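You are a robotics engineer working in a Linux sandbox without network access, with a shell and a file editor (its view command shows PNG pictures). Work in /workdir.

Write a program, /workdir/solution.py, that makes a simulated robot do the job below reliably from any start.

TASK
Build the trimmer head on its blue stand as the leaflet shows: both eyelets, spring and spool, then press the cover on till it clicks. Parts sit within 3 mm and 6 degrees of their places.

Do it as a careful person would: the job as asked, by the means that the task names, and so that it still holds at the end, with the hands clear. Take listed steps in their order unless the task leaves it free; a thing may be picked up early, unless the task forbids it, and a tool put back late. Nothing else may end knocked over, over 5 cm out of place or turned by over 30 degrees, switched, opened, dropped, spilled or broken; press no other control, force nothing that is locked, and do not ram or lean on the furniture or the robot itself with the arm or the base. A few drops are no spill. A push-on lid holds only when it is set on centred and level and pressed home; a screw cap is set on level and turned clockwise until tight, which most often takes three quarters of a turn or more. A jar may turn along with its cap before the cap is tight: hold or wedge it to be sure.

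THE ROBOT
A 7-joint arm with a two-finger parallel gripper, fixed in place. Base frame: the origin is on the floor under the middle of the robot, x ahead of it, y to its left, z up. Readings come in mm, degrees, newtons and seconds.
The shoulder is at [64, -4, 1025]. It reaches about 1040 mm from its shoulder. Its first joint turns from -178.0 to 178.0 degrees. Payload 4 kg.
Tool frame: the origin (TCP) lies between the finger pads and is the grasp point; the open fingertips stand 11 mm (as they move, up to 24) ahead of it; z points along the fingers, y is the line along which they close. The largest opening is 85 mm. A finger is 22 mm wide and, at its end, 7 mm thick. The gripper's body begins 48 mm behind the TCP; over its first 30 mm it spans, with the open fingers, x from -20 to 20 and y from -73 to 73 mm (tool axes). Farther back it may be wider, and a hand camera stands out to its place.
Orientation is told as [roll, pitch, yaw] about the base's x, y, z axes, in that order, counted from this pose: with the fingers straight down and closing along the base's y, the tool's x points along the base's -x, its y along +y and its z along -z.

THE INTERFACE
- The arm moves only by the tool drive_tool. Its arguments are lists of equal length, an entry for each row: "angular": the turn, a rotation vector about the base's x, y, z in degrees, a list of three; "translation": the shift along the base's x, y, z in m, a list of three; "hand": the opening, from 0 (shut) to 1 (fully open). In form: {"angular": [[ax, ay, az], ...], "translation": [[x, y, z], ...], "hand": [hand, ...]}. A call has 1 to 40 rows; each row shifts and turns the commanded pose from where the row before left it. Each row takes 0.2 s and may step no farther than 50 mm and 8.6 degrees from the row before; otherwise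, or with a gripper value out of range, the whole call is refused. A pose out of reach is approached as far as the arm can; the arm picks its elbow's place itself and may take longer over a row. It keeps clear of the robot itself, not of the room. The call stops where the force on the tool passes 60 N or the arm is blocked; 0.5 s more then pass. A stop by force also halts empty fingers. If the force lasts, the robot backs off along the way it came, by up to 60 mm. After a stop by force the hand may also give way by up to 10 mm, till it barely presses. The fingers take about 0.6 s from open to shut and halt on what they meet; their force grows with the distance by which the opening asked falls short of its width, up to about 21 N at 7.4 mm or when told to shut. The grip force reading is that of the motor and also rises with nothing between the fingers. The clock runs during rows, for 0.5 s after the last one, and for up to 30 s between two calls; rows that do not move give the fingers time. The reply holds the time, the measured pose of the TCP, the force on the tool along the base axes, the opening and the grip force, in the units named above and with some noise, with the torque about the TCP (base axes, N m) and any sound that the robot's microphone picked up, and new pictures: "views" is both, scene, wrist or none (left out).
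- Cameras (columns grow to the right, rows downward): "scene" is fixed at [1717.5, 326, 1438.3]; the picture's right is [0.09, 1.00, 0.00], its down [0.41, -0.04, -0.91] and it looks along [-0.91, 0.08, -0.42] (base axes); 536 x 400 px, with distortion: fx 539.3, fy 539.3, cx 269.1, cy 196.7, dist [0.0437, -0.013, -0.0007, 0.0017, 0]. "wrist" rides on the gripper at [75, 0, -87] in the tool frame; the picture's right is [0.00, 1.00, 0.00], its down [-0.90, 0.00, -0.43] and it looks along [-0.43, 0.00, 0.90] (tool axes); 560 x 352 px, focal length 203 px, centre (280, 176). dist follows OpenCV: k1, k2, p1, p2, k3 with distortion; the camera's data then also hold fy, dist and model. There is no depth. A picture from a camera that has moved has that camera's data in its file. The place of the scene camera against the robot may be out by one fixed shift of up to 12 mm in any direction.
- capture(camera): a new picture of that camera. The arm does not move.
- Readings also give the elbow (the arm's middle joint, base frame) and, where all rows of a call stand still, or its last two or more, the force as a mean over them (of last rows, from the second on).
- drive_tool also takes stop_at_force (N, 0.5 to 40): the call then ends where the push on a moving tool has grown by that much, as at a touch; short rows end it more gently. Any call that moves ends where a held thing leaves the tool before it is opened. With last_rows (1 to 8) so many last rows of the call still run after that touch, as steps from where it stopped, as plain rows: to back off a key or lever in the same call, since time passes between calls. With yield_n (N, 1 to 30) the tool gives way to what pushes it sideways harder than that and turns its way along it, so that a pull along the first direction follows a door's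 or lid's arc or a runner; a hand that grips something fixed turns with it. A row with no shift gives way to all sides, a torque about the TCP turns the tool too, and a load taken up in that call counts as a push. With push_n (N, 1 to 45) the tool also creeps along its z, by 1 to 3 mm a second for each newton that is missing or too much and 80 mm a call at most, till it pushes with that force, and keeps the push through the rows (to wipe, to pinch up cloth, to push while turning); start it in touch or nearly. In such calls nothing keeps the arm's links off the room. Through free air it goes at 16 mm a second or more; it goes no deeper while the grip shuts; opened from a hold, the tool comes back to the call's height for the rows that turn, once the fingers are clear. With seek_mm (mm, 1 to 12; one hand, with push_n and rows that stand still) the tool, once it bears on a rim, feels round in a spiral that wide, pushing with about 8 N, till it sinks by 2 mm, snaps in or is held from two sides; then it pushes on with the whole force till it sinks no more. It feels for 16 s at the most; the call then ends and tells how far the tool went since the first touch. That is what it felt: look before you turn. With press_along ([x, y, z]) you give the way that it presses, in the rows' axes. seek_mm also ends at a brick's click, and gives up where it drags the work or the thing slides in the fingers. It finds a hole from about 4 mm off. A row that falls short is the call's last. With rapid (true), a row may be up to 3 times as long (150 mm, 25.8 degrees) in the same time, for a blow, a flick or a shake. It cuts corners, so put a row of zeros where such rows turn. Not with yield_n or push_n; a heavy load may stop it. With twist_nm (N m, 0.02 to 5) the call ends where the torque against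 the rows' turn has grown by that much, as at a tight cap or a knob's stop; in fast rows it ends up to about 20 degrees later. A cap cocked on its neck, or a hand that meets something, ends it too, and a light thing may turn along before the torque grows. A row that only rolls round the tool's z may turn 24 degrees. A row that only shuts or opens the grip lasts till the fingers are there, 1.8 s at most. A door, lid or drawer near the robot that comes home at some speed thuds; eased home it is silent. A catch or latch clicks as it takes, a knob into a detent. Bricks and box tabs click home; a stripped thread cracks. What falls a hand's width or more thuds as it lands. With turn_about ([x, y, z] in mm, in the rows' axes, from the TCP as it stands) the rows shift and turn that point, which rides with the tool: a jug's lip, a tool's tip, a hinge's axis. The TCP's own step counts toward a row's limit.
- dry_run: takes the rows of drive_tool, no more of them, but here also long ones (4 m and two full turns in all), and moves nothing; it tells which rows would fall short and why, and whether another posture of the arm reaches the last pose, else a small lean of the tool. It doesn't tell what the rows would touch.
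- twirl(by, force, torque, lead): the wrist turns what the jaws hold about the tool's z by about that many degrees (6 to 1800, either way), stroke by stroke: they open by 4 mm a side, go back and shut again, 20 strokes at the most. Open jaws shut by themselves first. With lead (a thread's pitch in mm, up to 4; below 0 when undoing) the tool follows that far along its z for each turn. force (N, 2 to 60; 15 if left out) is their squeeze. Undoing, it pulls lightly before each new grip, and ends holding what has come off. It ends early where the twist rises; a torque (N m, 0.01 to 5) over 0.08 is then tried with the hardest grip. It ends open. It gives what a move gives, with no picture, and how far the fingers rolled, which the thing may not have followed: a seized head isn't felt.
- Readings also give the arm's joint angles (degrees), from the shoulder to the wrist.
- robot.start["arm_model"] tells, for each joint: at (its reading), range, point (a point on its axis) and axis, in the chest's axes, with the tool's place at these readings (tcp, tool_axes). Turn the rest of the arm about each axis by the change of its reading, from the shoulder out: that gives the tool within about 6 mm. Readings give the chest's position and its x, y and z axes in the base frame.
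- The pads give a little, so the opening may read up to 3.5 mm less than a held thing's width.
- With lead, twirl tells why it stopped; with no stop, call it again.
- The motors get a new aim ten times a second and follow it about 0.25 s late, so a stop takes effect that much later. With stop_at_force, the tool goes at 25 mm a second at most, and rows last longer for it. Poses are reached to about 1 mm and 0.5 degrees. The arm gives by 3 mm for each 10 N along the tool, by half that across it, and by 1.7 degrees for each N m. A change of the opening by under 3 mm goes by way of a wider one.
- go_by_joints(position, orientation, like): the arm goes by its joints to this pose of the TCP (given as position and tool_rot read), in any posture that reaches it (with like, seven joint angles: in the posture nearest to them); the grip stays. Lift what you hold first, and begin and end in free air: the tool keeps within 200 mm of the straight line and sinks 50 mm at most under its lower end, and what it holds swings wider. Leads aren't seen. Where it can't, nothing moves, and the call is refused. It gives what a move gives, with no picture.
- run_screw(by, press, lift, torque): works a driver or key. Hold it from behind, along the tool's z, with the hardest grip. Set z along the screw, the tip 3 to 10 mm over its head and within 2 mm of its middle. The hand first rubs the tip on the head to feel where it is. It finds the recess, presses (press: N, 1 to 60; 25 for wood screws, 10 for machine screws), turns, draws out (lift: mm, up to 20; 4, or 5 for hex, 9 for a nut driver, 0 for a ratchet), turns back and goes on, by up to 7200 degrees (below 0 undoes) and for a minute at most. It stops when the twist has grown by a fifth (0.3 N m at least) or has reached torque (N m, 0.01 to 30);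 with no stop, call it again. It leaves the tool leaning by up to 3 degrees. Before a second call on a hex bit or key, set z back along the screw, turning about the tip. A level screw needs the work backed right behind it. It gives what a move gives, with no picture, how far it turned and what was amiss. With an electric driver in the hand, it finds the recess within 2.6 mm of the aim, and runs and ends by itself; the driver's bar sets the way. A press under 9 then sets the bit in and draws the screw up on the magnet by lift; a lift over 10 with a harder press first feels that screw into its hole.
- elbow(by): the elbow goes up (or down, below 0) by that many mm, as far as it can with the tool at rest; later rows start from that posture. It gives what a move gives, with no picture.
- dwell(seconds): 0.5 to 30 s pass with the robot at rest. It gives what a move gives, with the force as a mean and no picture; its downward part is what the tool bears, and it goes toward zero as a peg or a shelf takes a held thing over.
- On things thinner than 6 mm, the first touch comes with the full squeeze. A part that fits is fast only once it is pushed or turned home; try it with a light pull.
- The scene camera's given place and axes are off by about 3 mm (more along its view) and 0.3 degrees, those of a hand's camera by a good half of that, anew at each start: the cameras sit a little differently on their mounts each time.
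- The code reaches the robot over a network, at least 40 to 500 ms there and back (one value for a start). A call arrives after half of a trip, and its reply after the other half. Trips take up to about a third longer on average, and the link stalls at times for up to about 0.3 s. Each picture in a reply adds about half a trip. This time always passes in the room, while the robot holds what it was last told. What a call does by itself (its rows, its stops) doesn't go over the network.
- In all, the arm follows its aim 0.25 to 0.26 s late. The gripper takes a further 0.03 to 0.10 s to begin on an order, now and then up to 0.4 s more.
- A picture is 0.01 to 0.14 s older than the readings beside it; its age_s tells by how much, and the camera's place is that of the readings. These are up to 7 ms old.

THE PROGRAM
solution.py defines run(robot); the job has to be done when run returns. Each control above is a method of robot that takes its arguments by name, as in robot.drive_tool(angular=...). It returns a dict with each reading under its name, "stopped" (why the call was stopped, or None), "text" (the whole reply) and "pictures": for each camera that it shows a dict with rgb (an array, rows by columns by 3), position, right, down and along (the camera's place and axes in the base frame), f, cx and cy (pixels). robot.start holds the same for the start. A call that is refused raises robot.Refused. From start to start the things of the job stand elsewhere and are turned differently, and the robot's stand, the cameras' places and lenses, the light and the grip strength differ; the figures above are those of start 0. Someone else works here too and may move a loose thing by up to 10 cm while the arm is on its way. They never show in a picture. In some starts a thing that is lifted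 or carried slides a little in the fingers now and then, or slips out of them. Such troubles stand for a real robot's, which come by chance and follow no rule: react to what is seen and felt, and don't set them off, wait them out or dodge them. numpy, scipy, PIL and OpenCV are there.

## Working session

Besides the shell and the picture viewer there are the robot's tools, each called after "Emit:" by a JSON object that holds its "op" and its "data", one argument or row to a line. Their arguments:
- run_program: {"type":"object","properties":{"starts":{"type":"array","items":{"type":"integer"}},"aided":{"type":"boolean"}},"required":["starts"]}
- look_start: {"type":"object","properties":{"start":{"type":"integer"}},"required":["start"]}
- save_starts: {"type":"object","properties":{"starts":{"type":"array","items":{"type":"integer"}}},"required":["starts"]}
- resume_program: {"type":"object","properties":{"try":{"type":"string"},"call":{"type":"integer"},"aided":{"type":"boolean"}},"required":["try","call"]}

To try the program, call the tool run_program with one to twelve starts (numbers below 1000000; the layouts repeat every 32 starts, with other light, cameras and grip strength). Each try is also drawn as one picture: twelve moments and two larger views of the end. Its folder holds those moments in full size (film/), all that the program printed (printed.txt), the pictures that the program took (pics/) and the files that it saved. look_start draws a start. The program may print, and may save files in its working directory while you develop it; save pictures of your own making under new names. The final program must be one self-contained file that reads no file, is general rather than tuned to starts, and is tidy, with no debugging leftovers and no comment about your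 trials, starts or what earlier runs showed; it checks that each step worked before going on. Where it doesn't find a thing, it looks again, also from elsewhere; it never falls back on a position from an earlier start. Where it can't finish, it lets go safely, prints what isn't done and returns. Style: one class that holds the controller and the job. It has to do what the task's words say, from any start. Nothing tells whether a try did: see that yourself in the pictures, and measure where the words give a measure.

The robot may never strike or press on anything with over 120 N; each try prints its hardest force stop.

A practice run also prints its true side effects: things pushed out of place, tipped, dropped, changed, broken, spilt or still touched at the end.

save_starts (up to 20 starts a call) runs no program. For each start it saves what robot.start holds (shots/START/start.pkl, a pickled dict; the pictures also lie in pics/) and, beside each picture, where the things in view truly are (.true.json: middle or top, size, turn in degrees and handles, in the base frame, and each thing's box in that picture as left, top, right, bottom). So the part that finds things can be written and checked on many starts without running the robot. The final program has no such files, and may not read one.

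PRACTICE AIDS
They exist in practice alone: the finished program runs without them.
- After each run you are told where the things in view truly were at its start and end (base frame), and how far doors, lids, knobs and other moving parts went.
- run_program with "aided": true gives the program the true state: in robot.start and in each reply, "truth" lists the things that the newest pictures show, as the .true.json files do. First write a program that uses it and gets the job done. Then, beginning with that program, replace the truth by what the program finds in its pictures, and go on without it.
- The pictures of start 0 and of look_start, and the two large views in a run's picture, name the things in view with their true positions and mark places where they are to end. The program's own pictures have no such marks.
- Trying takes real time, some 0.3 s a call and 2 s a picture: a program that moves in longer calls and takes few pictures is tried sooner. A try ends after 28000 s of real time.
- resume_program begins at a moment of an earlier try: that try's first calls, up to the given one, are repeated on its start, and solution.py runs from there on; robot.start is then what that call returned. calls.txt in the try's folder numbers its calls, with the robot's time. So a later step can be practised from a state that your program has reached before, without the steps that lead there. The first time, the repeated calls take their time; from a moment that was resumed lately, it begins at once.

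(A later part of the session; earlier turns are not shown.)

```bash
cd /workdir; cat src/f_find.py src/g_plan.py
```

```text
    # ------------------------------------------------------- finding things

    def hull(self, part, pose):
        """Points that enclose a part."""
        return self.apply(pose, np.concatenate([self.arc(*ring, 16)[0] for ring in part.rings]))

    def large_parts(self, but=None):
        """The large parts that stand at a known place, but for one."""
        parts = (self.housing, self.spool, self.cover, self.spool.overturned, self.cover.overturned)
        return [part for part in parts if part.pose is not None and part is not self.held
                and part.name != (but and but.name)]

    def blobs(self, part, views, centre, half):
        """Points level with `centre` that stand out in the part's tint and size, plainest first."""
        step = max(2, round(part.radius / 10))
        points = centre + self.lattice(half, step)
        tint, seen = self.tint_at(views, part.tint, points)
        side = round(len(points) ** 0.5)
        tint, seen = (np.float32(layer).reshape(side, side) for layer in (tint, seen > 0))
        radii = np.linalg.norm(self.lattice(15, 1), axis=1).reshape(31, 31) * step

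        def mean(inner, outer):
            ring = np.float32((radii >= inner) & (radii < outer))
            ring /= ring.sum()
            return cv2.filter2D(tint, -1, ring) / np.maximum(cv2.filter2D(seen, -1, ring), 0.6)
        around = 1.5 * mean(16, 23) if part.small else mean(part.radius + 8, part.radius + 20)
        merit = mean(0, part.radius) - around
        peak = merit == cv2.dilate(merit, np.uint8(radii < 1.5 * part.radius - 4))
        merit = (merit * peak).ravel()
        return [(points[k], merit[k]) for k in np.argsort(-merit)[:np.sum(merit > 0.02)]]

    def find_bench(self, views):
        """Height of the bench, from where the views agree on the red housing."""
        blobs = [blob for drop in range(40, 330, 20)
                 for blob in self.blobs(self.housing, views, self.shoulder - UP * drop, 1000)[:1]]
        found = [self.search(self.housing_edges,
                             [self.pose(point, yaw) for yaw in range(0, 180, 15)],
                             self.lattice(12, 3, (-6, 2, 10, 18, 26)), views)
                 for point, _ in sorted(blobs, key=lambda blob: -blob[1])[:3]]
        pose, score = max(found, key=lambda guess: guess[1], default=(None, 0))
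        if score < 0.35:
            raise RuntimeError("the housing is not in sight")
        return self.fit(self.housing_edges, pose, views, [5, 5, 9, 0, 0, 6])[2, 3] - RIM_HEIGHT

    def find_board(self, views):
        """The leaflet's pose: a board that is white within and not around. None if not seen."""
        white = 0.7 * np.percentile([view.tints["pale"] for view in views], 98.5)
        for view in views:
            view.tints["white"] = cv2.morphologyEx(np.float32(view.tints["pale"] > white),
                                                   cv2.MORPH_CLOSE, np.ones((25, 25)))
        spots = np.array(list(product((-1.1, -0.93, -0.3, 0.3, 0.93, 1.1),
                                      (-0.1, 0.06, 0.35, 0.65, 0.95, 1.06))))
        within = (abs(spots[:, 0]) < 1) & (abs(spots[:, 1] - 0.5) < 0.5)
        spots = spots[:, [0, 1, 1]] * [BOARD_HALF, BOARD_LEAN, BOARD_HEIGHT]

        def best(yaw, feet):
            points = spots @ self.turned(UP * -yaw) + feet[:, None]
            tint, seen = self.tint_at(views, "white", points)
            merits = (np.where(within, 2 * tint - 1, -tint) * seen).sum(1)
            return merits.max(), yaw, feet[merits.argmax()]
        feet = self.shoulder * [1, 1, 0] + self.lattice(900, 24, [self.bench])
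        rough = [best(yaw, feet[(feet - self.shoulder) @ self.bearing(yaw + 90) > 250])
                 for yaw in range(0, 360, 8)]
        fine = [best(yaw + turn, foot + self.lattice(30, 5)) for turn in range(-6, 7, 2)
                for _, yaw, foot in sorted(rough, key=lambda guess: -guess[0])[:3]]
        poses = [self.pose(foot, yaw) for _, yaw, foot in sorted(fine, key=lambda g: -g[0])[:8]]
        pose, _ = self.search(self.board_edges, poses, self.lattice(20, 2), views)
        pose = self.fit(self.board_edges, pose, views, [9, 9, 9, 0, 0, 3], (8, 5, 3, 2))
        return pose if self.support(self.board_edges, pose, views) > 0.5 else None

    def masked(self, views, large_parts=True):
        """The views without the leaflet and, if so asked, without the large parts."""
        bodies = [self.hull(part, part.pose) for part in self.large_parts() if large_parts]
        if self.board is not None:
            bodies.append(self.apply(self.board, [
                (side * BOARD_HALF, y, z) for side in (1, -1)
                for y, z in ((0, 0), (BOARD_DEPTH, 0), (BOARD_LEAN, BOARD_HEIGHT))]))
        for body in bodies:
            views = [self.without(view, body) for view in views]
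        return views

    def resting(self, part, point):
        """About the pose that a part has where it stands at a point or has fallen there."""
        top = self.bench + part.height + 2
        if part is self.housing:
            top = self.bench + RIM_HEIGHT
        elif self.over_housing(point):
            rise = part.height - HOUSING_DEPTH if part.small else part.seats[0][2, 3] + 13
            top = self.bench + RIM_HEIGHT + rise
        return self.pose(np.append(point[:2], top))

    def over_housing(self, point):
        return self.housing.pose is not None \
            and self.apart(point, self.housing.pose[:3, 3]) < RIM_INNER

    @staticmethod
    def stances(part, count=None):
        return part.stances[:count] + (part.tumbles if part.small and part.dropped else [])

    @staticmethod
    def rises(part, most):
        """The heights to try round a guess; a part that stands flat has but one."""
        return range(-most, most + 1, 4) if part.freedom[2] > 2 else [0]

    def guesses(self, part, views, centre, half):
        """Poses round `centre` at which the views may show the part, the likeliest first."""
        inside = half < RIM_INNER
        views = self.masked(views, large_parts=part.small and not inside)
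        top = self.resting(part, centre if inside else self.shoulder)[2, 3]
        level = np.append(centre[:2], top - part.height / 3)
        stray = 27 if part is self.spool.overturned else 15
        shifts = self.lattice(8, 1.5) if part.small else self.lattice(stray, 3, self.rises(part, 8))
        blobs = [blob for blob in self.blobs(part, views, level, half)
                 if NEAREST < self.apart(blob[0], self.shoulder) < FARTHEST
                 and not (inside and self.apart(blob[0], centre) > half)]
        found = []
        for point, merit in blobs[:30 if part.small else 3 if part is self.housing else 16]:
            poses = [self.resting(part, point) @ stance for stance in self.stances(part, part.usual)]
            pose, score = self.search(part.edges, poses, shifts, views)
            if part.small:
                found.append((pose, score + merit / 2 - self.apart(point, centre) / 1500))
            elif score + merit / 4 > 0.4:
                found.append((pose, score + merit / 4))
        return [pose for pose, _ in sorted(found, key=lambda guess: -guess[1])]

    def middle(self):
        """The middle of the large parts."""
        return np.mean([part.pose[:3, 3] for part in self.large_parts()], 0)

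    def survey(self):
        """Looks over the bench from high up, wider each time, and places the large things."""
        self.surveys += 1
        self.straighten()
        fan = np.arange(-15.0, 86, 25) if self.surveys == 1 \
            else np.arange(-50.0, 100, 25) + 9 * (self.surveys % 3)
        if self.azimuth(self.tool[:3, 3]) > fan.mean():
            fan = fan[::-1]
        self.far_views, self.near_views = [], []
        if self.surveys % 2:
            self.eyelet.ruled_out, self.spring.ruled_out = [], []
        for azimuth in fan:
            goal = self.leaning(self.shoulder + self.bearing(azimuth) * 480 + UP * 100,
                                azimuth - 180, 25)
            if self.bench is None:
                self.drive(self.overhead(self.aim, goal[2, 3]))
                self.drive(self.station(goal))
            else:
                self.travel(goal)
            self.far_views.append(self.snap())
        if self.bench is None:
            self.bench = self.find_bench(self.far_views)
        if self.board is None:
            self.board = self.find_board(self.far_views)
        for part in (self.cover, self.spool, self.housing):
            self.place(part, self.far_views, self.shoulder, 1000)
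        if self.housing.pose is None:
            raise RuntimeError("the housing is not in sight")

    def place(self, part, views, centre, half):
        """Takes the best guess as a large part's pose, unless the views bear out the known one."""
        if part.mounted or part is self.housing and self.is_on_housing(self.cover):
            return
        guesses = self.guesses(part, views, centre, half)
        if guesses and (part.pose is None or self.support(part.edges, part.pose, views) < 0.5):
            self.keep(part, guesses[0], [])

    def look_round(self, centre, outs, asides, height):
        """Pictures from a grid of places over a point, outward from the shoulder and sideways."""
        azimuth, views = self.azimuth(centre), []
        for row, aside in enumerate(asides):
            for out in outs[::-1 if row % 2 else 1]:
                spot = np.append(centre[:2], self.bench) \
                    + self.bearing(azimuth) * out + self.bearing(azimuth + 90) * aside
                way = self.azimuth(spot)
                spot -= self.bearing(way) * max(0, self.apart(spot, self.shoulder) - 840)
                views += self.look(spot, spot + UP * height, way - 180, 12)
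        return views

    def locate(self, part, guess, views, half):
        """The part's pose in close views, up to `half` from a guess. None if it is not there."""
        upright = self.resting(part, self.apply(guess, -UP * part.height / 2)) if part.small \
            else self.pose(guess[:3, 3], self.heading(guess[:3, 0]))
        shifts = self.lattice(half, 1 if part.small else 2, self.rises(part, 16))
        return self.recognise(part, [upright @ stance for stance in self.stances(part)], shifts,
                              self.sight(part, views, upright))

    def inspect(self, part, guess):
        """Looks closely where the part is thought to be, and keeps its pose if it is there."""
        centre = guess[:3, 3]
        out = self.bearing(self.azimuth(centre))
        above = centre + UP * (135 + part.rings[0][1] + 25 * (part.handled and not part.small))
        views = self.look(centre, above + out * (0 if part.small else 25))
        if views and not part.small:
            views += self.look(centre, above + self.tool[:3, 0] * 75)
        pose = self.locate(part, guess, views, 9 if part.small else 16) if views else None
        if pose is not None:
            self.keep(part, pose, views)
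        return pose is not None

    def sight(self, part, views, pose=None):
        """The views without the large things that stand higher than this part and beside it."""
        top = (part.pose if pose is None else pose)[:3, 3]
        for other in self.large_parts(but=part):
            if other.pose[2, 3] > top[2] + 9 and not (part.small and self.over_housing(top)):
                views = [self.without(view, self.hull(other, other.pose)) for view in views]
        return views

    def keep(self, part, pose, views):
        """Notes a pose. The housing's slots, which look alike, are told apart by their side."""
        if part is self.housing:
            pose = pose @ self.pose(yaw=0 if pose[:3, 0] @ self.slot_side > 0 else 180)
            self.slot_side = pose[:3, 0]
            if self.spool.mounted:
                self.spool.pose = pose @ self.spool.seats[0]
        part.pose, part.views = pose, views

    def inspect_guesses(self, part, views, centre, half, count):
        fresh = [pose for pose in self.guesses(part, views, centre, half)
                 if all(self.apart(pose[:3, 3], place) > 12 for place in part.ruled_out)]
        for pose in fresh[:count]:
            if part.small:
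                part.ruled_out.append(pose[:3, 3])
            if self.inspect(part, pose):
                return True
        return False

    def find(self, part):
        """Looks for a part where it last was, then round there, then over the whole bench."""
        if part.pose is not None and self.inspect(part, part.pose):
            return
        if part.small and part.dropped and self.inspect_guesses(
                part, self.housing.views, self.housing.pose[:3, 3], RIM_INNER - 4, 2):
            return
        if part.pose is not None:
            last, part.ruled_out, self.near_views = part.pose[:3, 3], [], []
            views = self.look_round(last, (-60, 60), (-50, 50), 230 + part.height)
            if views and self.inspect_guesses(part, views, last, 200, 4):
                return
        if part.small:
            part.pose, offset = None, 40 * (self.surveys % 3 - 1)
            self.near_views = self.near_views or self.look_round(
                self.middle(), np.array([-190, -65, 65, 190]) + offset,
                (130 + offset, offset - 130), 240)
            if self.inspect_guesses(part, self.near_views, self.middle(), 450, 9):
                return
            part.dropped = part.handled
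        elif self.inspect_guesses(part, self.far_views, self.shoulder, 1000, 3):
            return
        raise RuntimeError(f"the {part.name} is not in sight")

    def is_overturned(self, part):
        """Whether the pictures show a large part overturned rather than upright."""
        def merit(form, pose, views):
            if pose is None:
                return 0
            return self.support(form.edges, pose, self.sight(form, views, pose))
        lying = part.overturned
        lying.pose = None
        seen = part.pose is not None and self.inspect(part, part.pose)
        if seen and merit(part, part.pose, part.views) > 0.72:
            return False
        if seen and self.inspect(lying, self.resting(lying, part.pose[:3, 3])) \
                or self.inspect_guesses(lying, self.far_views, self.middle(), 450, 3):
            upright = self.locate(part, self.resting(part, lying.pose[:3, 3]), lying.views, 16)
            if merit(lying, lying.pose, lying.views) > max(0.52, merit(part, upright, lying.views)):
                part.pose = None
                return True
        lying.pose = None
        return False

    def calibrate(self):
        """Refines the camera's mount and the bench's height from views of the housing."""
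        housing = self.housing
        self.find(housing)
        centre, views = housing.pose[:3, 3], list(housing.views)
        for turn, lean, back in ((135, 0, 35), (135, 24, 75), (45, 0, 35),
                                 (-45, 0, 35), (-135, 0, 35), (-135, 24, 75)):
            yaw = self.azimuth(centre) - 180 + turn
            views += self.look(centre, centre + UP * 140 - self.bearing(yaw) * back, yaw, lean)
        shifts = self.lattice(14, 2, self.rises(housing, 8))
        seen = [(self.recognise(housing, [housing.pose], shifts, [view]), view) for view in views]
        seen = [(pose, view) for pose, view in seen if pose is not None]
        if len(seen) >= 6:
            poses, views = zip(*seen)
            pose = self.fit(housing.edges, housing.pose, views, [5, 5, 9, 0, 0, 3],
                            (6, 3, 2, 1.5), poses)
            if min(self.support(housing.edges, pose, [view]) for view in views) > 0.55:
                housing.pose, housing.freedom[2], self.bench = pose, 0, pose[2, 3] - RIM_HEIGHT
                return
        self.camera_fix = np.zeros(6)
        raise RuntimeError("the views of the housing do not agree")

    def tab_turn(self, pose, views):
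        """How far the cover's tabs are turned from the y of its pose, and how plain they are."""
        total, count = np.zeros(720), np.zeros(720)
        for view, drop in product(views, (28, 30, 32)):
            points = self.arc(TAB_RADIUS, -drop, 720, 89.75, 449.75)[0]
            way = self.apply(np.linalg.inv(pose), self.camera_of(view)[:3, 3]) - points
            facing = (way[:, :2] * points[:, :2]).sum(1) / TAB_RADIUS > 0.3 * way[:, 2]
            (yellow, seen), (blue, _) = (self.tint_at([view], tint, self.apply(pose, points))
                                         for tint in ("yellow", "blue"))
            total, count = total + (yellow - blue / 3) * seen * facing, count + seen * facing
        total, count = total.reshape(2, 360).sum(0), count.reshape(2, 360).sum(0)
        angles = np.arange(360) / 2
        off = self.wrapped(angles[:, None] - angles, 180) / TAB_HALF

        def mean(window):
            return window @ total / np.maximum(window @ count, 30)
        merits = mean(abs(off) <= 1) \
            - np.maximum(mean(abs(off - 1.5) < 0.5), mean(abs(off + 1.5) < 0.5))
        return self.wrapped(angles[merits.argmax()], 180), merits.max()

    def find_tabs(self):
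        """Turns the cover's pose so that its tabs lie on its y, from views under its edge."""
        cover = self.cover
        centre = cover.pose[:3, 3]

        def look_from(angle):
            side = self.bearing(angle)
            return self.sight(cover, self.look(self.apply(cover.pose, -UP * 30) + side * TAB_RADIUS,
                                               centre + side * 150 + UP * 115))
        near = self.azimuth(centre) + 180
        views = [view for angle in (-60, 0, 60) for view in look_from(near + angle)]
        turn, _ = self.tab_turn(cover.pose, views)
        views += look_from(near + self.wrapped(self.heading(cover.pose[:3, 1]) + turn - near, 180))
        pose = self.fit(cover.edges, cover.pose, cover.views + views, cover.freedom)
        turn, merit = self.tab_turn(pose, views)
        if merit < 0.2:
            raise RuntimeError("the cover's tabs are not in sight")
        cover.pose = pose @ self.pose(yaw=turn)

    # ---------------------------------------------------- room for the hand

    @staticmethod
    def tip_reach(width):
        """How far the fingertips stand ahead of the TCP at this opening."""
        return -32.0 + np.sqrt(57.1 ** 2 - (min(width, FULL_OPENING) / 2 - 4.9) ** 2)

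    @classmethod
    def finger_hulls(cls, width):
        """Convex pieces of both fingers and the palm, as corner points in the tool frame."""
        tip, face = cls.tip_reach(width), width / 2
        pad = [(11, face, tip), (11, face + 7.5, tip), (11, face, tip - 38),
               (11, face + 14, tip - 38)]
        knuckle = [(14, face, tip - 36), (14, face + 15, tip - 36), (14, face + 33, tip - 48),
                   (14, face, tip - 60)]
        link = [(14, face + 33, tip - 48), (20, face + 2, tip - 44), (14, 65 + face / 8, -66),
                (20, 5, -66)]
        palm = [(20, 0, -47), (20, 30, -47), (37, 0, -68), (37, 30, -68)]
        return [np.array([(x * front, y * side, z) for x, y, z in piece for front in (1, -1)])
                for piece in (pad, knuckle, link, palm) for side in (1, -1)]

    def hand_points(self, width):
        """Points all over the fingers, the palm, the camera and the wrist."""
        if width not in self.hand_shapes:
            camera = np.array(list(product((55, 95), (-50, 50), (-120, -75))))
            wrist = [np.concatenate([self.arc(45, z, 6)[0] for z in ends])
                     for ends in ((-80, -200), (-200, -360))]
            shares = np.linspace(0, 1, 6)[:, None, None, None]
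            points = [(hull[:, None] * shares + hull * (1 - shares)).reshape(-1, 3)
                      for hull in self.finger_hulls(width) + [camera] + wrist]
            self.hand_shapes[width] = np.unique(np.concatenate(points).round(1), axis=0)
        return self.hand_shapes[width]

    def clearance(self, points, ignore=None):
        """Least distance of these points from the leaflet and the large parts."""
        gaps, z = [100.0], points[:, 2]
        for part in self.large_parts(but=ignore):
            radius, above = self.apart(points, part.pose[:3, 3]), z - part.pose[2, 3]
            rings = part.rings
            if part is self.housing:
                gaps.append(np.maximum(abs(radius - SLOT_RADIUS) - 2, above).min())
                rings = [(SHAFT_RADIUS, SHAFT_TOP), (RIM_OUTER, -HOUSING_DEPTH)]
            doubt = 0 if part is self.housing or part.views else 5
            gaps += [np.maximum(radius - size, above - top).min() - doubt for size, top in rings]
        if self.board is not None:
            x, y, z = self.apply(np.linalg.inv(self.board), points).T
            before = (z * BOARD_LEAN - y * BOARD_HEIGHT) / np.hypot(BOARD_LEAN, BOARD_HEIGHT)
            for half, behind in ((BOARD_HALF, -before - 8), (PROP_HALF, y - BOARD_DEPTH)):
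                gaps.append(np.max([abs(x) - half, before, behind, z - BOARD_HEIGHT], 0).min())
        return min(gaps)

    def room(self, tool):
        """Clearance of the hand and its load, also from low things on the bench."""
        points = self.hand_points(round(self.width))
        if self.held:
            points = np.concatenate([points, self.hull(self.held, self.in_hand)])
        points = self.apply(tool, points)
        return min(self.clearance(points), points[:, 2].min() - self.bench - CLUTTER_HEIGHT)

    def forearm(self, tool, spare=0):
        """Direction of the forearm in the tool frame, elbow up. None if out of reach."""
        wrist = self.apply(tool, -UP * HAND_LENGTH) - self.shoulder
        span = np.linalg.norm(wrist)
        if not 280 < span < WRIST_REACH - spare:
            return None
        slope = np.arcsin(wrist[2] / span) \
            - np.arccos((FOREARM ** 2 + span ** 2 - UPPER_ARM ** 2) / (2 * FOREARM * span))
        way = self.bearing(self.heading(wrist)) * np.cos(slope) + UP * np.sin(slope)
        return way @ tool[:3, :3]

    def reachable(self, tool, spare=0):
        """Whether the arm can hold the tool so, with that many mm and degrees to spare."""
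        forearm = self.forearm(tool, spare)
        return forearm is not None and 12 + spare < self.tilt(forearm) < 111 - spare \
            and abs(self.heading(forearm)) < 155 - spare

    def overhead(self, station, height):
        """The station raised to a height, and drawn in as far as the arm's reach demands."""
        station = np.r_[station[:2], max(station[2], height), station[3:]]
        for _ in range(40):
            forearm = self.forearm(self.tool_at(station))
            if forearm is not None and self.tilt(forearm) < 112:
                break
            station[:3] -= self.bearing(self.azimuth(station[:3])) * 6
        return station

    def travel(self, goal):
        """Goes up, across and down to a tool pose, and feels its way where it comes low."""
        self.sync_aim()
        end = self.station(goal)
        wanted = min(22, self.room(self.tool) - 2, self.room(goal) - 2)
        level = min(max(self.aim[2], end[2]), self.bench + 230)
        best = None, -np.inf
        for height in level + np.array([0, 20, 45, 75, 110, 150, 200]):
            route = [self.aim, self.overhead(self.aim, height), self.overhead(end, height),
                     self.overhead(end, min(height, self.bench + 135)), end]
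            room = min(self.room(pose) for leg in zip(route, route[1:])
                       for pose in self.between(*leg, 10))
            if room > best[1] + 1:
                best = route, room
            if room >= wanted:
                break
        for station in best[0][1:]:
            guard = {"stop_at_force": 8} if best[1] < 5 or station is end else {}
            if abs(station - self.aim).max() > 0.01 and not self.drive(station, **guard):
                reason = self.reading["stopped"] or "out of reach"
                raise RuntimeError(f"the arm was stopped on its way ({reason})")

    def look(self, target, eye, yaw=None, lean=0):
        """A picture of `target` from as near to `eye` as the hand can go; a list of one or none."""
        liking = 200 if yaw is None else 15
        yaw = self.aim[3] if yaw is None else yaw
        options = []
        inward = -self.bearing(self.azimuth(eye))
        for (rise, draw), turn, slant in product(
                ((0, 0), (20, 0), (45, 0), (80, 0), (130, 0), (0, 40), (0, 80), (40, 80), (0, 130)),
                range(-160, 200, 20), (0, 12, 24, 36)):
            tool = self.leaning(eye + UP * rise + inward * draw, yaw + turn, slant)
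            x, y, z = (target - tool[:3, 3]) @ tool[:3, :3]
            tool[:3, 3] -= tool[:3, :3] @ CAMERA_IN_TOOL
            back, aside = np.degrees([np.arctan2(-x, z), np.arctan2(y, np.hypot(x, z))])
            if -12 < back < 30 and abs(aside) < 42:
                options.append((((back - 10) / 14) ** 2 + (aside / 28) ** 2 + (rise + draw) / 15
                                + abs(slant - lean) / 20 + abs(turn) / liking, tool))
        for _, tool in sorted(options, key=lambda option: option[0]):
            if self.reachable(tool) and self.room(tool) > 12:
                self.travel(tool)
                return [self.snap()]
        return []
```

```bash
cd /workdir; cat src/h_handle.py src/i_job.py; cat src/run.py; cat src/dev.py
```

```text
    # -------------------------------------------------------- handling parts

    def grip_of(self, part, turn, slant, depth, top=np.eye(4)):
        """A way to hold a part's top: the tool in its frame, slanted about the line of closing."""
        axes = self.turned(UP * turn) @ HAND_DOWN @ self.turned([0, slant, 0])
        width = abs(top[:3, :3] @ axes[:, 1]) @ EYELET_SIZE if part is self.eyelet else part.width
        tip = -UP * (depth - PAD_HALF * abs(axes[2, 0]) * 0.85)
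        return SimpleNamespace(
            tool=top @ self.pose(tip - axes[:, 2] * self.tip_reach(width), axes=axes),
            width=width, depth=depth, slant=slant, cost=abs(slant) / 10,
            opening=round(width + (15 if part.small else 22)),
            mounts=part is not self.eyelet or (abs(slant) < 20 and turn % 180 == 90))

    def grips(self, part):
        """The ways to hold a part where it is. Some only serve to put it somewhere else."""
        top, depth = np.eye(4), part.grip
        turns = COLLAR_FLATS if part is self.cover else range(0, 360, 15)
        slants, lying = (0, 8, 16, 24, 32, 40, -10, -20), self.lies(part, part.pose)
        if lying:
            up = part.pose[2, :3].round()
            thickness = abs(up) @ (EYELET_SIZE if part is self.eyelet else SPRING_SIZE)
            top = self.pose((up * thickness - UP * part.height) / 2,
                            axes=np.stack([UP, np.cross(up, UP), up], 1))
            slants, depth = slants + (LYING_SLANT,), min(depth, thickness - 3.5)
        cramped = part.small and self.over_housing(part.pose[:3, 3])
        depths = {depth, min(depth, max(6, (part.pose @ top)[2, 3] - self.bench - TRAY_HEIGHT))}
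        for turn, slant, depth, aside in product(
                turns, slants, depths, (0, -6, 6, -10, 10) if cramped else [0]):
            grip = self.grip_of(part, turn, slant, depth,
                                top @ self.pose(self.bearing(turn) * aside))
            grip.mounts &= not (lying or aside)
            grip.opening -= 8 * cramped
            grip.cost += abs(aside) / 3
            if part is self.shaft:
                grip.cost += abs(self.wrapped(turn, 180)) / 8
            elif part is self.eyelet or lying:
                grip.cost += abs(self.wrapped(turn, 90)) / 20 + 20 * (lying and turn % 90 != 0)
            if slant == LYING_SLANT:
                grip.cost += 100 if turn % 180 else -20
            yield grip

    def clutter(self, part, tool, opening):
        """How much edge the part's picture shows where the fingertips will come down and close."""
        spots = [(x, side * (opening / 2 + y), self.tip_reach(opening))
                 for x in range(-12, 13, 2) for y in np.arange(-3.5, 9, 1.5) for side in (1, -1)]
        pixels = self.project(part.views[0], self.apply(tool, spots))
        return self.sample(part.views[0].tints["edge"], pixels).mean()

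    def plan_grip(self, part, seat=None):
        """The best way to take the part where it stands, fit for its seat if there is one."""
        best = None, np.inf
        for grip in self.grips(part):
            tool = part.pose @ grip.tool
            if not (self.reachable(tool) and self.reachable(self.raised(tool, LIFT))):
                continue
            points = self.apply(tool, self.hand_points(grip.opening))
            room = min(self.clearance(points + UP * rise, ignore=part) for rise in (0, LIFT))
            if room < (1 if part.dropped else 3) or points[:, 2].min() < self.bench + 1:
                continue
            cost = grip.cost + max(0, 15 - room) / 4 + abs(self.heading(self.forearm(tool))) / 200
            cost += 30 * sum(self.apart(tool[:3, 3], other[:3, 3]) < 25
                             and abs(tool[:3, 1] @ other[:3, 1]) > 0.9 for other in self.blocked)
            if part.small and part is not self.shaft:
                low = points[:, 2].min() < self.bench + TRAY_HEIGHT - 2
                cost += (part.grip - grip.depth) / 4 \
                    + self.clutter(part, tool, grip.opening) * (12 if low else 4)
            if seat is not None and grip.mounts and cost < best[1]:
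                seating = self.plan_seat(part, seat, np.linalg.inv(grip.tool), SPARE)[1]
                grip.mounts = seating < 15
                cost += seating if grip.mounts else 0
            if not grip.mounts:
                cost += 15
            if cost < best[1]:
                best = grip, cost
        if best[0] is None:
            raise RuntimeError(f"the hand cannot get at the {part.name}")
        return best[0]

    def seat_room(self, part, tool, spare):
        """Room for the hand that brings a part down to this pose; very little if out of reach."""
        if not all(self.reachable(self.raised(tool, rise), spare)
                   for rise in (0, part.entry + HOVER)):
            return -20.0
        points = self.apply(tool, self.hand_points(round(part.width + 12)))
        ignore = None if part is self.spring else self.housing
        return min(self.clearance(points + UP * rise, ignore) for rise in (0, 30, 60))

    def plan_seat(self, part, seat, in_hand, spare=0):
        """The seat, turned the way that suits the hand best, and the cost of that way."""
        best = None, np.inf
        for turn in part.turns:
            turned = seat @ self.pose(yaw=turn)
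            tool = self.housing.pose @ turned @ np.linalg.inv(in_hand)
            room = self.seat_room(part, tool, spare)
            if room > spare - 7:
                cost = max(0, 25 - room) ** 2 / 100 + abs(self.heading(self.forearm(tool))) / 200
                best = min(best, (turned, cost), key=lambda way: way[1])
        return best

    def grasp(self, part, grip):
        """Comes down on a part from just above and shuts the fingers on it."""
        goal = part.pose @ grip.tool
        self.settle(self.raised(goal, grip.depth + 5), 0.8)
        self.lower(grip.depth + 5, 5, step=3)
        short = self.tool[2, 3] - goal[2, 3]
        if short > 0.4 * grip.depth:
            self.blocked.append(goal)
            self.shift(UP * (LIFT - short))
            raise RuntimeError(f"the fingers met something beside the {part.name}")
        self.settle(self.raised(goal, short + 0.5 if self.reading["stopped"] else 0))
        self.set_opening(0)
        if not grip.width - 4.5 < self.width < grip.width + 3 and grip.mounts \
                or self.width < 0.6 * part.width:
            self.set_opening(grip.opening)
            self.shift(UP * LIFT)
            raise RuntimeError(f"the fingers did not close on the {part.name}")

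    def take(self, part, grip):
        """Takes a last look from just above, grips the part and lifts it."""
        self.set_opening(grip.opening)
        self.travel(self.raised(part.pose @ grip.tool, LIFT))
        last = self.sight(part, [self.snap()])
        if self.search(part.edges, [part.pose], self.lattice(1, 1, range(-5, 6)), last)[1] < 0.4:
            raise RuntimeError(f"the {part.name} is no longer where it was")
        if part is not self.spring:
            part.pose = self.refit(part, part.pose, part.views + last)
        self.grasp(part, grip)
        part.handled = True
        self.lift(part)
        self.in_hand[1, 3] = 0

    def lift(self, part):
        """Lifts a gripped part; one that has fallen under the housing is drawn out first."""
        self.held, self.picked_at = part, self.tool
        self.in_hand = np.linalg.inv(self.tool) @ part.pose
        away = (part.pose - self.housing.pose)[:3, 3]
        overlap = RIM_OUTER + part.radius + 3 - self.apart(away, 0)
        if not part.small and away[2] < 0 < overlap < part.radius:
            self.shift(self.bearing(self.heading(away)) * overlap + UP * 6, step=5)
        self.shift(UP * LIFT, step=15)

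    def release(self):
        """Lets go where the part stands and draws the fingers up from it."""
        part, self.held = self.held, None
        part.pose, self.housing.views = self.tool @ self.in_hand, []
        self.set_opening(self.width + (10 if part.small else 16))
        self.drive(self.overhead(self.aim, self.aim[2] + part.grip + 12), step=15)

    def put_down(self):
        """Lowers the held part till it stands on something, and lets go."""
        self.lower(self.aim[2] - self.bench, 3, step=2)
        self.release()

    def set_down(self, goal):
        """Stands the held part down with the tool at about this pose."""
        if self.apart(self.aim[:3], self.housing.pose[:3, 3]) < 70:
            self.drive(self.overhead(self.aim, self.housing.pose[2, 3] + 95), step=15)
        self.travel(self.raised(goal, LIFT))
        self.put_down()

    def free_spot(self, part):
        """A flat, empty place on the tray, well within reach and confirmed by a close look."""
        views = self.look_round(self.middle(), (-90, 40), (70, -70), 240)
        for other in (self.spool, self.cover):
            if other.overturned.pose is None:
                self.place(other, views, self.middle(), 400)
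        points = np.append(self.middle()[:2], self.bench + 4) + self.lattice(300, 3)
        side = round(len(points) ** 0.5)

        def flat_radius(views):
            views = self.masked(views)
            flat = (self.tint_at(views, "blue", points)[0] > 0.25) \
                & (self.tint_at(views, "edge", points)[0] < 0.3) \
                & (self.apart(points, self.housing.pose[:3, 3]) > 100)
            flat = np.uint8(flat).reshape(side, side)
            return 3 * cv2.distanceTransform(flat, cv2.DIST_L2, 3).ravel()
        merits = np.minimum(flat_radius(views), part.radius + 24) \
            - self.apart(points, part.pose[:3, 3]) / 100
        for other in self.large_parts(but=part):
            gaps = self.apart(points, other.pose[:3, 3]) - other.radius
            merits -= np.maximum(0, part.radius + 54 - gaps) / 3
        merits[self.apart(points, self.shoulder) > 685] = -np.inf
        for _ in range(5):
            best = merits.argmax()
            spot = points[best]
            if flat_radius(self.look(spot, spot + UP * 170))[best] > 20:
                return spot
            merits[self.apart(points, spot) < 30] = -np.inf
        raise RuntimeError("there is no free place on the tray")

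    def move_aside(self, part, grip):
        """Stands a part that cannot be held rightly where it is on a free place."""
        spot = self.free_spot(part) + UP * part.height
        self.take(part, grip)
        hold = np.linalg.inv(self.in_hand)
        if self.lies(part, part.pose):
            slant = STANDING_SLANT if grip.slant == LYING_SLANT else grip.slant
            hold = self.grip_of(part, 0, slant, grip.depth).tool
        goals = [self.pose(spot, yaw) @ hold for yaw in range(0, 360, 15)]
        goals = [goal for goal in goals
                 if self.reachable(goal) and self.reachable(self.raised(goal, LIFT))]
        if not goals:
            raise RuntimeError("the free place is out of reach")
        self.set_down(max(goals, key=lambda goal: min(
            25, self.clearance(self.apply(goal, self.hand_points(grip.opening))))
            - abs(self.heading(self.forearm(goal))) / 30))
        if not part.small:
            part.pose = self.pose(part.pose[:3, 3], self.heading(part.pose[:3, 0]))

    def drum_holds(self):
        """Tool poses across the flanges of a lying spool, beside its knob."""
        back = self.pose(-UP * (KNOB_RADIUS + 5 + self.tip_reach(2 * DRUM_HALF)))
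        return [self.pose(axes=self.turned([0, LYING_TILT, 0]) @ self.turned(UP * around)
                          @ self.turned([0, 90, 0]) @ self.turned(UP * flip)) @ back
                for around in range(-60, 61, 15) for flip in (90, 270)]

    def disc_holds(self):
        """Slanted tool poses on an upturned cover, one finger in its hole and one at its edge."""
        holds, middle = [], (DISC_RADIUS + HOLE_RADIUS) / 2
        for turn, slant in product((0, 180), (-55, -45, -35, 35, 45, 55)):
            axes = self.turned(UP * turn) @ HAND_DOWN @ self.turned([0, slant, 0])
            corner = axes @ [-PAD_HALF * np.sign(slant), 0, self.tip_reach(33)]
            holds.append(self.pose((0, middle, -9) - corner, axes=axes))
        return [self.pose(yaw=around) @ hold for around in range(0, 360, 20) for hold in holds]

    def plan_turn(self, lying, spot, opening):
        """Tool poses at which to take an overturned part and to let it fall upright on a spot."""
        def cost(tool):
            way = [self.raised(tool @ self.pose(-UP * back), rise)
                   for back in (0, RETREAT) for rise in (0, 80)]
            if not all(self.reachable(pose, SPARE) for pose in way):
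                return np.inf
            points = np.concatenate([self.apply(pose, self.hand_points(opening)) for pose in way])
            room = min(self.clearance(points, ignore=lying), points[:, 2].min() - self.bench - 4)
            return np.inf if room < 2 else max(0, 20 - room) / 4 + self.tilt(-tool[:3, 2]) / 30 \
                + abs(self.heading(self.forearm(tool))) / 100

        best = None, np.inf
        for hold in lying.holds:
            start, up = lying.pose @ hold, HAND_DOWN @ hold[:3, :3].T @ lying.up
            lean = self.bearing(self.heading(up) - 90) * (self.tilt(up) - lying.falls_from)
            for yaw in range(0, 360, 20) if cost(start) < best[1] else ():
                end = self.pose(yaw=yaw) @ self.pose(axes=self.turned(lean) @ HAND_DOWN)
                end[:3, 3] = spot + UP * 45 + self.bearing(self.heading(end[:3, 2])) * 32 \
                    - (end @ np.linalg.inv(hold))[:3, 3]
                best = min(best, ((start, end), cost(start) + cost(end)), key=lambda way: way[1])
        if best[0] is None:
            raise RuntimeError(f"the hand cannot get at the overturned {lying.name}")
        return best[0]

    def topple(self, lying):
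        """Pushes at the flange of a spool that stands on its knob, so that it lies down."""
        centre = lying.pose[:3, 3] + UP * (DRUM_HALF - 8 + self.tip_reach(0))
        away, yaw = self.heading(centre - self.housing.pose[:3, 3]), self.azimuth(centre) - 180
        self.set_opening(0)
        for way, turn in product(away + np.array([70, -70, 100, -100, 30, -30]), (0, 90, -90)):
            start = self.leaning(centre - self.bearing(way) * 70, yaw + turn, 0)
            if self.reachable(start, SPARE) and self.room(start) > 5:
                self.travel(start)
                self.shift(self.bearing(way) * 60, step=3, stop_at_force=8)
                self.shift(UP * LIFT * 2 - self.bearing(way) * 20, step=10)
                return

    def turn_over(self, part):
        """Takes an overturned part, stands it on its edge and lets it tip onto its foot."""
        lying, back = part.overturned, self.pose(-UP * RETREAT)
        if part is self.spool and self.tilt(lying.pose[:3, :3] @ lying.up) > 152:
            self.topple(lying)
            raise RuntimeError("the spool stood on its knob")
        spot, opening = self.free_spot(lying), round(lying.width + 22)
< truncated lines 272-319 >
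...ay in range(0, 360, 20) for far in (20, 31, 42)]
        return max([np.zeros(3)] + [shift for shift in shifts
                                    if np.linalg.norm(self.slid + shift) < 43], key=merit)

    def make_room(self):
        """Pushes the stand a little by its shaft, where the hand would not fit or reach."""
        if self.least_room(self.housing.pose) > 8 or self.is_on_housing(self.spool):
            return
        shift = self.plan_slide()
        if not shift.any():
            return
        self.find(self.housing)
        top = self.apply(self.housing.pose, UP * SHAFT_TOP)
        self.shaft.pose = self.pose(top, self.heading(shift) - 90)
        grip = self.plan_grip(self.shaft)
        self.set_opening(grip.opening)
        self.travel(self.raised(self.shaft.pose @ grip.tool, LIFT))
        self.housing.views = []
        self.grasp(self.shaft, grip)
        give = self.bearing(self.heading(shift)) * PUSH_GIVE
        if self.shift(shift + give, step=3, stop_at_force=32):
            self.shift(-give, step=3)
        self.set_opening(grip.opening)
        self.drive(self.overhead(self.aim, self.aim[2] + LIFT), step=15)
        self.housing.pose = self.pose(shift) @ self.housing.pose
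        self.find(self.housing)
        self.slid += (self.housing.pose[:3, 3] - top) * [1, 1, 0]

    def check_grip(self, part):
        """Takes a picture and measures how a large part sits in the fingers, as it may slide."""
        view = self.snap(with_load=True)
        if not part.small:
            pads = UP * self.tip_reach(self.width)
            poses = [self.tool @ self.swung(pads, [0, swing, 0]) @ self.in_hand
                     for swing in range(-16, 17, 4)]
            pose = self.recognise(part, poses, self.lattice(6, 1.5, range(-12, 5, 2)), [view])
            if pose is not None:
                self.in_hand = np.linalg.inv(self.tool) @ pose
        return self.without(view, self.hull(part, self.tool @ self.in_hand))

    def check_housing(self, view):
        """Sees that the housing is where it was. Where the load hides it, touch has to tell."""
        housing = self.housing
        view, = self.sight(housing, [view])
        shown = self.in_clear(view, self.outline(housing.edges, housing.pose, view)[1]).sum()
        if shown >= 24 and self.support(housing.edges, housing.pose, [view]) < 0.35:
            housing.views = []
            raise RuntimeError("the housing is not where it was")

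    def insert(self, part, seat):
        """Carries the held part over its seat and lowers it in, trying anew where it sticks."""
        def goal(rise, nudge=np.eye(4)):
            return self.raised(self.housing.pose @ seat @ nudge, rise) @ np.linalg.inv(self.in_hand)

        def gap():
            return (self.tool @ self.in_hand - self.housing.pose @ seat)[2, 3]

        seat, _ = self.plan_seat(part, seat, self.in_hand)
        if seat is None:
            raise RuntimeError("the housing is out of the hand's reach")
        self.travel(goal(part.entry + HOVER))
        self.check_housing(self.check_grip(part))
        rise = part.entry + (3 if part.small else 6)
        for nudge in part.nudges:
            self.settle(goal(rise, nudge), 0.3 if part is self.eyelet else 0.6)
            if self.lower(gap() + 10, 4, step=1.5 if part is self.eyelet else 2.5):
                break
            if 1 < gap() < part.caught:
                self.lower(gap() + 9, 10, step=2)
            if gap() >= part.slack and not part.small:
                self.check_grip(part)
            if gap() < part.slack or self.latched:
                return
            rise = min(part.entry + 9, gap()) + (3 if part.small else 6)
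            self.shift(UP * (rise - gap()), step=5)
        self.housing.views = []
        raise RuntimeError(f"the {part.name} does not go in")

    # --------------------------------------------------------------- the job

    def is_seated(self, part, seat):
        """Whether pictures of the housing, newer than the last handling, show the part there."""
        if not self.housing.views:
            self.find(self.housing)
        target, views = self.housing.pose @ seat, self.housing.views
        pose = self.fit(part.edges, target, views, [1.5, 1.5, 3, 3, 3, 3 * (part is self.eyelet)])
        off = np.linalg.inv(target) @ pose
        return self.support(part.edges, pose, views) > 0.48 \
            and np.linalg.norm(off[:3, 3]) < 3.5 and self.tilt(off[:3, 2]) < 5

    def is_on_housing(self, part):
        """Whether a large part was last known to lie on the housing, and so hides it."""
        return part.pose is not None and self.over_housing(part.pose[:3, 3])

    def fetch(self, part, seat):
        """Finds the part and takes it so that it can be mounted."""
        if part.handled and part.overturned and self.is_overturned(part):
            self.turn_over(part)
        for _ in range(4):
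            self.find(part)
            if part is self.cover:
                self.find_tabs()
            grip = self.plan_grip(part, seat)
            if grip.mounts:
                self.take(part, grip)
                return
            self.move_aside(part, grip)
        raise RuntimeError(f"the {part.name} cannot be held rightly")

    def mount(self, part):
        """Fills each seat of this kind of part, and sees that it is filled."""
        for seat in part.seats:
            if not self.is_seated(part, seat):
                self.make_room()
                self.fetch(part, seat)
                self.insert(part, seat)
                self.release()
                part.dropped = not self.is_seated(part, seat)
                if part.dropped:
                    raise RuntimeError(f"the {part.name} is not on its seat")
            if part.small and self.is_on_seat(part, seat):
                part.pose = None
        if not all(self.is_seated(part, seat) for seat in part.seats):
            raise RuntimeError(f"one {part.name} has left its seat")
        part.mounted = True
        if part is self.spool:
            part.pose = self.housing.pose @ part.seats[0]

    def is_on_seat(self, part, seat):
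        """Whether the part's last known place is this seat."""
        return part.pose is not None \
            and self.apart(part.pose[:3, 3], (self.housing.pose @ seat)[:3, 3]) < 10

    def close_head(self):
        """Sets the cover on, presses it till it has clicked, and tries it with a light pull."""
        cover = self.cover
        if not self.latched:
            if not self.housing.views and not self.is_on_housing(cover):
                self.find(self.housing)
            self.fetch(cover, cover.seats[0])
            self.insert(cover, cover.seats[0])
            for force in (12, 20, 30, 40):
                self.lower(force + 6, force, step=2)
                if self.latched:
                    self.shift(UP * 7, step=1, stop_at_force=2.5)
                if self.latched:
                    break
            self.release()
        if not self.latched:
            raise RuntimeError("the cover does not click home")
        self.find(cover)
        height = cover.pose[2, 3] - self.housing.pose[2, 3]
        if height > COVER_SEAT + 3 or height < COVER_SEAT - 6 or self.tilt(cover.pose[:3, 2]) > 4:
            self.latched = False
            raise RuntimeError("the cover is not level on its seat")

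    def let_go(self):
        """Puts what is held back where it came from or, failing that, down where the hand is."""
        for way in (lambda: self.set_down(self.picked_at), self.put_down):
            try:
                if self.held:
                    way()
            except (RuntimeError, self.robot.Refused) as setback:
                print(f"While putting the part down, {setback}.")

    def attempt(self, step, *details):
        """Does a step; after a setback, looks over the bench and begins it anew."""
        for setbacks in range(8):
            try:
                if setbacks or not self.surveys:
                    self.survey()
                step(*details)
                return True
            except (RuntimeError, ValueError, self.robot.Refused) as setback:
                print(f"Setback: {setback}.")
                self.let_go()
        return False

    def build(self):
        steps = [("measuring the housing", self.calibrate),
                 ("eyelets", self.mount, self.eyelet),
                 ("spring", self.mount, self.spring),
                 ("spool", self.mount, self.spool),
                 ("cover", self.close_head)]
        while steps and self.attempt(*steps[0][1:]):
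            print(f"Done: {steps.pop(0)[0]}.")
        if steps:
            print(f"Not done: {', '.join(step[0] for step in steps)}.")
        self.drive(self.overhead(self.aim, self.aim[2] + 60))


def run(robot):
    TrimmerBuilder(robot).build()


import pickle, time, traceback
np.set_printoptions(precision=1, suppress=True, linewidth=200)
class Dev(TrimmerBuilder):
    def __init__(s,robot):
        s.log=[]; s.stack=['top']; s.T={}; s.calls=0; s.maxf=0; s.seen=None
        super().__init__(robot)
    def snap(s,*a,**k):
        v=super().snap(*a,**k)
        s.log.append(dict(name='/'.join(s.stack[-3:]),pic={k:v for k,v in s.reading['pictures']['wrist'].items()},tool=s.tool,w=s.width,fix=s.camera_fix.copy(),t=s.reading['clock'],truth=s.reading.get('truth'),
            held=s.held and s.held.name,in_hand=s.in_hand,bench=s.bench,board=s.board,poses={p.name:p.pose for p in(s.housing,s.eyelet,s.spring,s.spool,s.cover)}))
        return v
    def save(s):
        for l in s.log: l['pic']['rgb']=cv2.imencode('.jpg',l['pic']['rgb'],[cv2.IMWRITE_JPEG_QUALITY,98,cv2.IMWRITE_JPEG_SAMPLING_FACTOR,cv2.IMWRITE_JPEG_SAMPLING_FACTOR_444])[1]
        pickle.dump(s.log,open('log.pkl','wb'))
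    def p(s,*a): print(' '*len(s.stack)+'#%d c%d'%(len(s.log)-1,s.calls),*a)
    def extra(s):
        l=s.reading; return ' | '.join(x for x in l['text'].split('\n') if x.split(':')[0] not in('clock','position','tool_rot','ft_force','torque','gripper_width','finger_force','joint angles','elbow','chest position','chest axes','mean force','truth') and not x.startswith(('joints allow','picture','wrist')))[:160]
    def say(s,t=''):
        l=s.reading; s.p(t,np.array(l['position']),'F',l['ft_force'],'w',l['gripper_width'],s.extra())
    def drive(s,*a,**k):
        s.calls+=1
        try: r=super().drive(*a,**k)
        except RuntimeError: s.say('LOST'); raise
        e=s.tool[:3,3]-s.aim[:3]; s.j3=max(getattr(s,'j3',0),abs(s.reading['joint angles'][2])*(len(s.log)>0)); s.maxf=max(s.maxf,np.linalg.norm(s.reading['ft_force'])*(not s.latched))
        if not r or 'heard' in s.reading['text'] or 'click' in s.reading['text']: s.say('stop' if not r else 'heard')
        elif np.linalg.norm(e)>7 and np.linalg.norm(s.reading['ft_force'])<4: s.say('OFF %s j %s'%(e,s.reading['joint angles']))
        return r
    def err(s,name,pose):
        T=[t for t in (s.reading.get('truth') or []) if name.replace('housing','stand').split('_')[-1] in t['name'] and 'centre' in t]
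        o='%s y%.1f t%.1f'%(pose[:3,3],s.heading(pose[:3,0]),s.tilt(pose[:3,2]))
        if T:
            mid=s.apply(pose,-UP*dict(housing=36,eyelet=9,spring=11,spool=30.5,cover=18).get(name,0)); t=min(T,key=lambda t:np.linalg.norm(t['centre']-mid))
            o+=' ERR %s yaw %.1f tilt%s'%(mid-t['centre'],s.wrapped(s.heading(pose[:3,0])-t['yaw'],180),t['tilt'])
        return o
    def support(s,model,pose,views):
        r=super().support(model,pose,views); n=model.__name__[:-6]
        if n!='board': s.lastsup=r,s.err(n,pose)
        if s.stack[-1]=='recognise': s.rec.append((r,n,pose))
        elif n=='board' or s.stack[-1]=='calibrate': s.mins.append(round(float(r),2))
        elif s.stack[-1]!='is_seated': s.p(s.stack[-1],n,'sup %.2f'%r,s.err(n,pose))
        return r
    mins=[]
    def recognise(s,*a):
        s.rec=[]; s.stack.append('recognise')
        try: r=super().recognise(*a)
        finally: s.stack.pop()
        x,n,pose=max(s.rec,key=lambda q:q[0])
        if s.stack[-1]!='calibrate': s.p(s.stack[-1],n,'sup %.2f'%x,s.err(n,pose))
        return r
    def search(s,model,*a):
        r=super().search(model,*a)
        if s.stack[-1] in('take',): s.p('last',model.__name__[:-6],'%.2f'%r[1],r[0][:3,3])
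        return r
    def keep(s,part,pose,views):
        if not views: s.p('placed',part.name,s.err(part.name,pose))
        super().keep(part,pose,views)
    def tab_turn(s,*a):
        r=super().tab_turn(*a); s.p('tabs %.1f %.2f'%r); return r
    def release(s):
        s.p('release',s.err(s.held.name,s.tool@s.in_hand),'F',s.reading['ft_force'],'rel',s.apply(np.linalg.inv(s.housing.pose)@s.tool,s.in_hand[:3,3])); super().release()
    def attempt(s,*a):
        s.fails=getattr(s,'fails',0)
        return super().attempt(*a)
    def let_go(s):
        s.fails+=1
        if s.fails>MAXFAIL: raise SystemError('too many')
        super().let_go()
MAXFAIL=5
def traced(n):
    f=getattr(Dev,n)
    def g(s,*a,**k):
        s.stack.append(n)
        if n=='take': s.p('take',a[0].name,'slant %.0f'%s.tilt(-a[1].tool[:3,2]),'turn %.0f'%s.heading(-a[1].tool[:3,0]),'d%.0f'%a[1].depth,a[1].mounts,s.err(a[0].name,a[0].pose))
        if n in('survey','look_round','move_aside','insert','set_down','turn_over'): s.p(n)
        try: r=f(s,*a,**k)
        finally: s.stack.pop()
        if n=='plan_slide': s.p('slide',r,'room %.0f -> %.0f'%(s.least_room(s.housing.pose),s.least_room(s.pose(r)@s.housing.pose)))
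        if n=='calibrate': s.p('cal',s.camera_fix,s.err('housing',s.housing.pose),'board',s.board is not None,s.mins); s.mins.clear()
        if n=='is_overturned': s.p('overturned',r)
        if n=='plan_turn': s.p('turn',a[1],s.station(r[0]),s.station(r[1]))
        if n=='take': s.p('held w',s.width,s.in_hand[:3,3],s.err(a[0].name,a[0].pose))
        if n=='check_grip': s.p('hover w',s.width,s.in_hand[:3,3],s.err(a[0].name,s.tool@s.in_hand))
        if n=='is_seated' and s.seen!=(len(s.log),a[0].name,a[1][0,3]): s.p('seated',a[0].name,r,'%.2f'%s.lastsup[0],s.lastsup[1] if r else ''); s.seen=(len(s.log),a[0].name,a[1][0,3])
        return r
    setattr(Dev,n,g)
for n in 'turn_over plan_turn is_overturned survey look_round inspect calibrate find_tabs take set_down free_spot move_aside plan_slide check_grip check_housing insert is_seated close_head find_board'.split(): traced(n)
def run(robot):
    b=Dev(robot); t=time.time()
    import io,contextlib
    f=io.StringIO()
    try:
        with contextlib.redirect_stdout(f): b.build()
    except SystemError: print('GAVE UP')
    finally:
        b.save(); open('trace.txt','w').write(f.getvalue())
        print(' '.join(l for l in f.getvalue().split('\n') if l[:1].isupper() and not l.startswith('Done')), 'done',f.getvalue().count('Done:'),'calls',b.calls,'pics',len(b.log),'real %.0f j3 %.0f F %.0f'%(time.time()-t,b.j3,b.maxf))
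```

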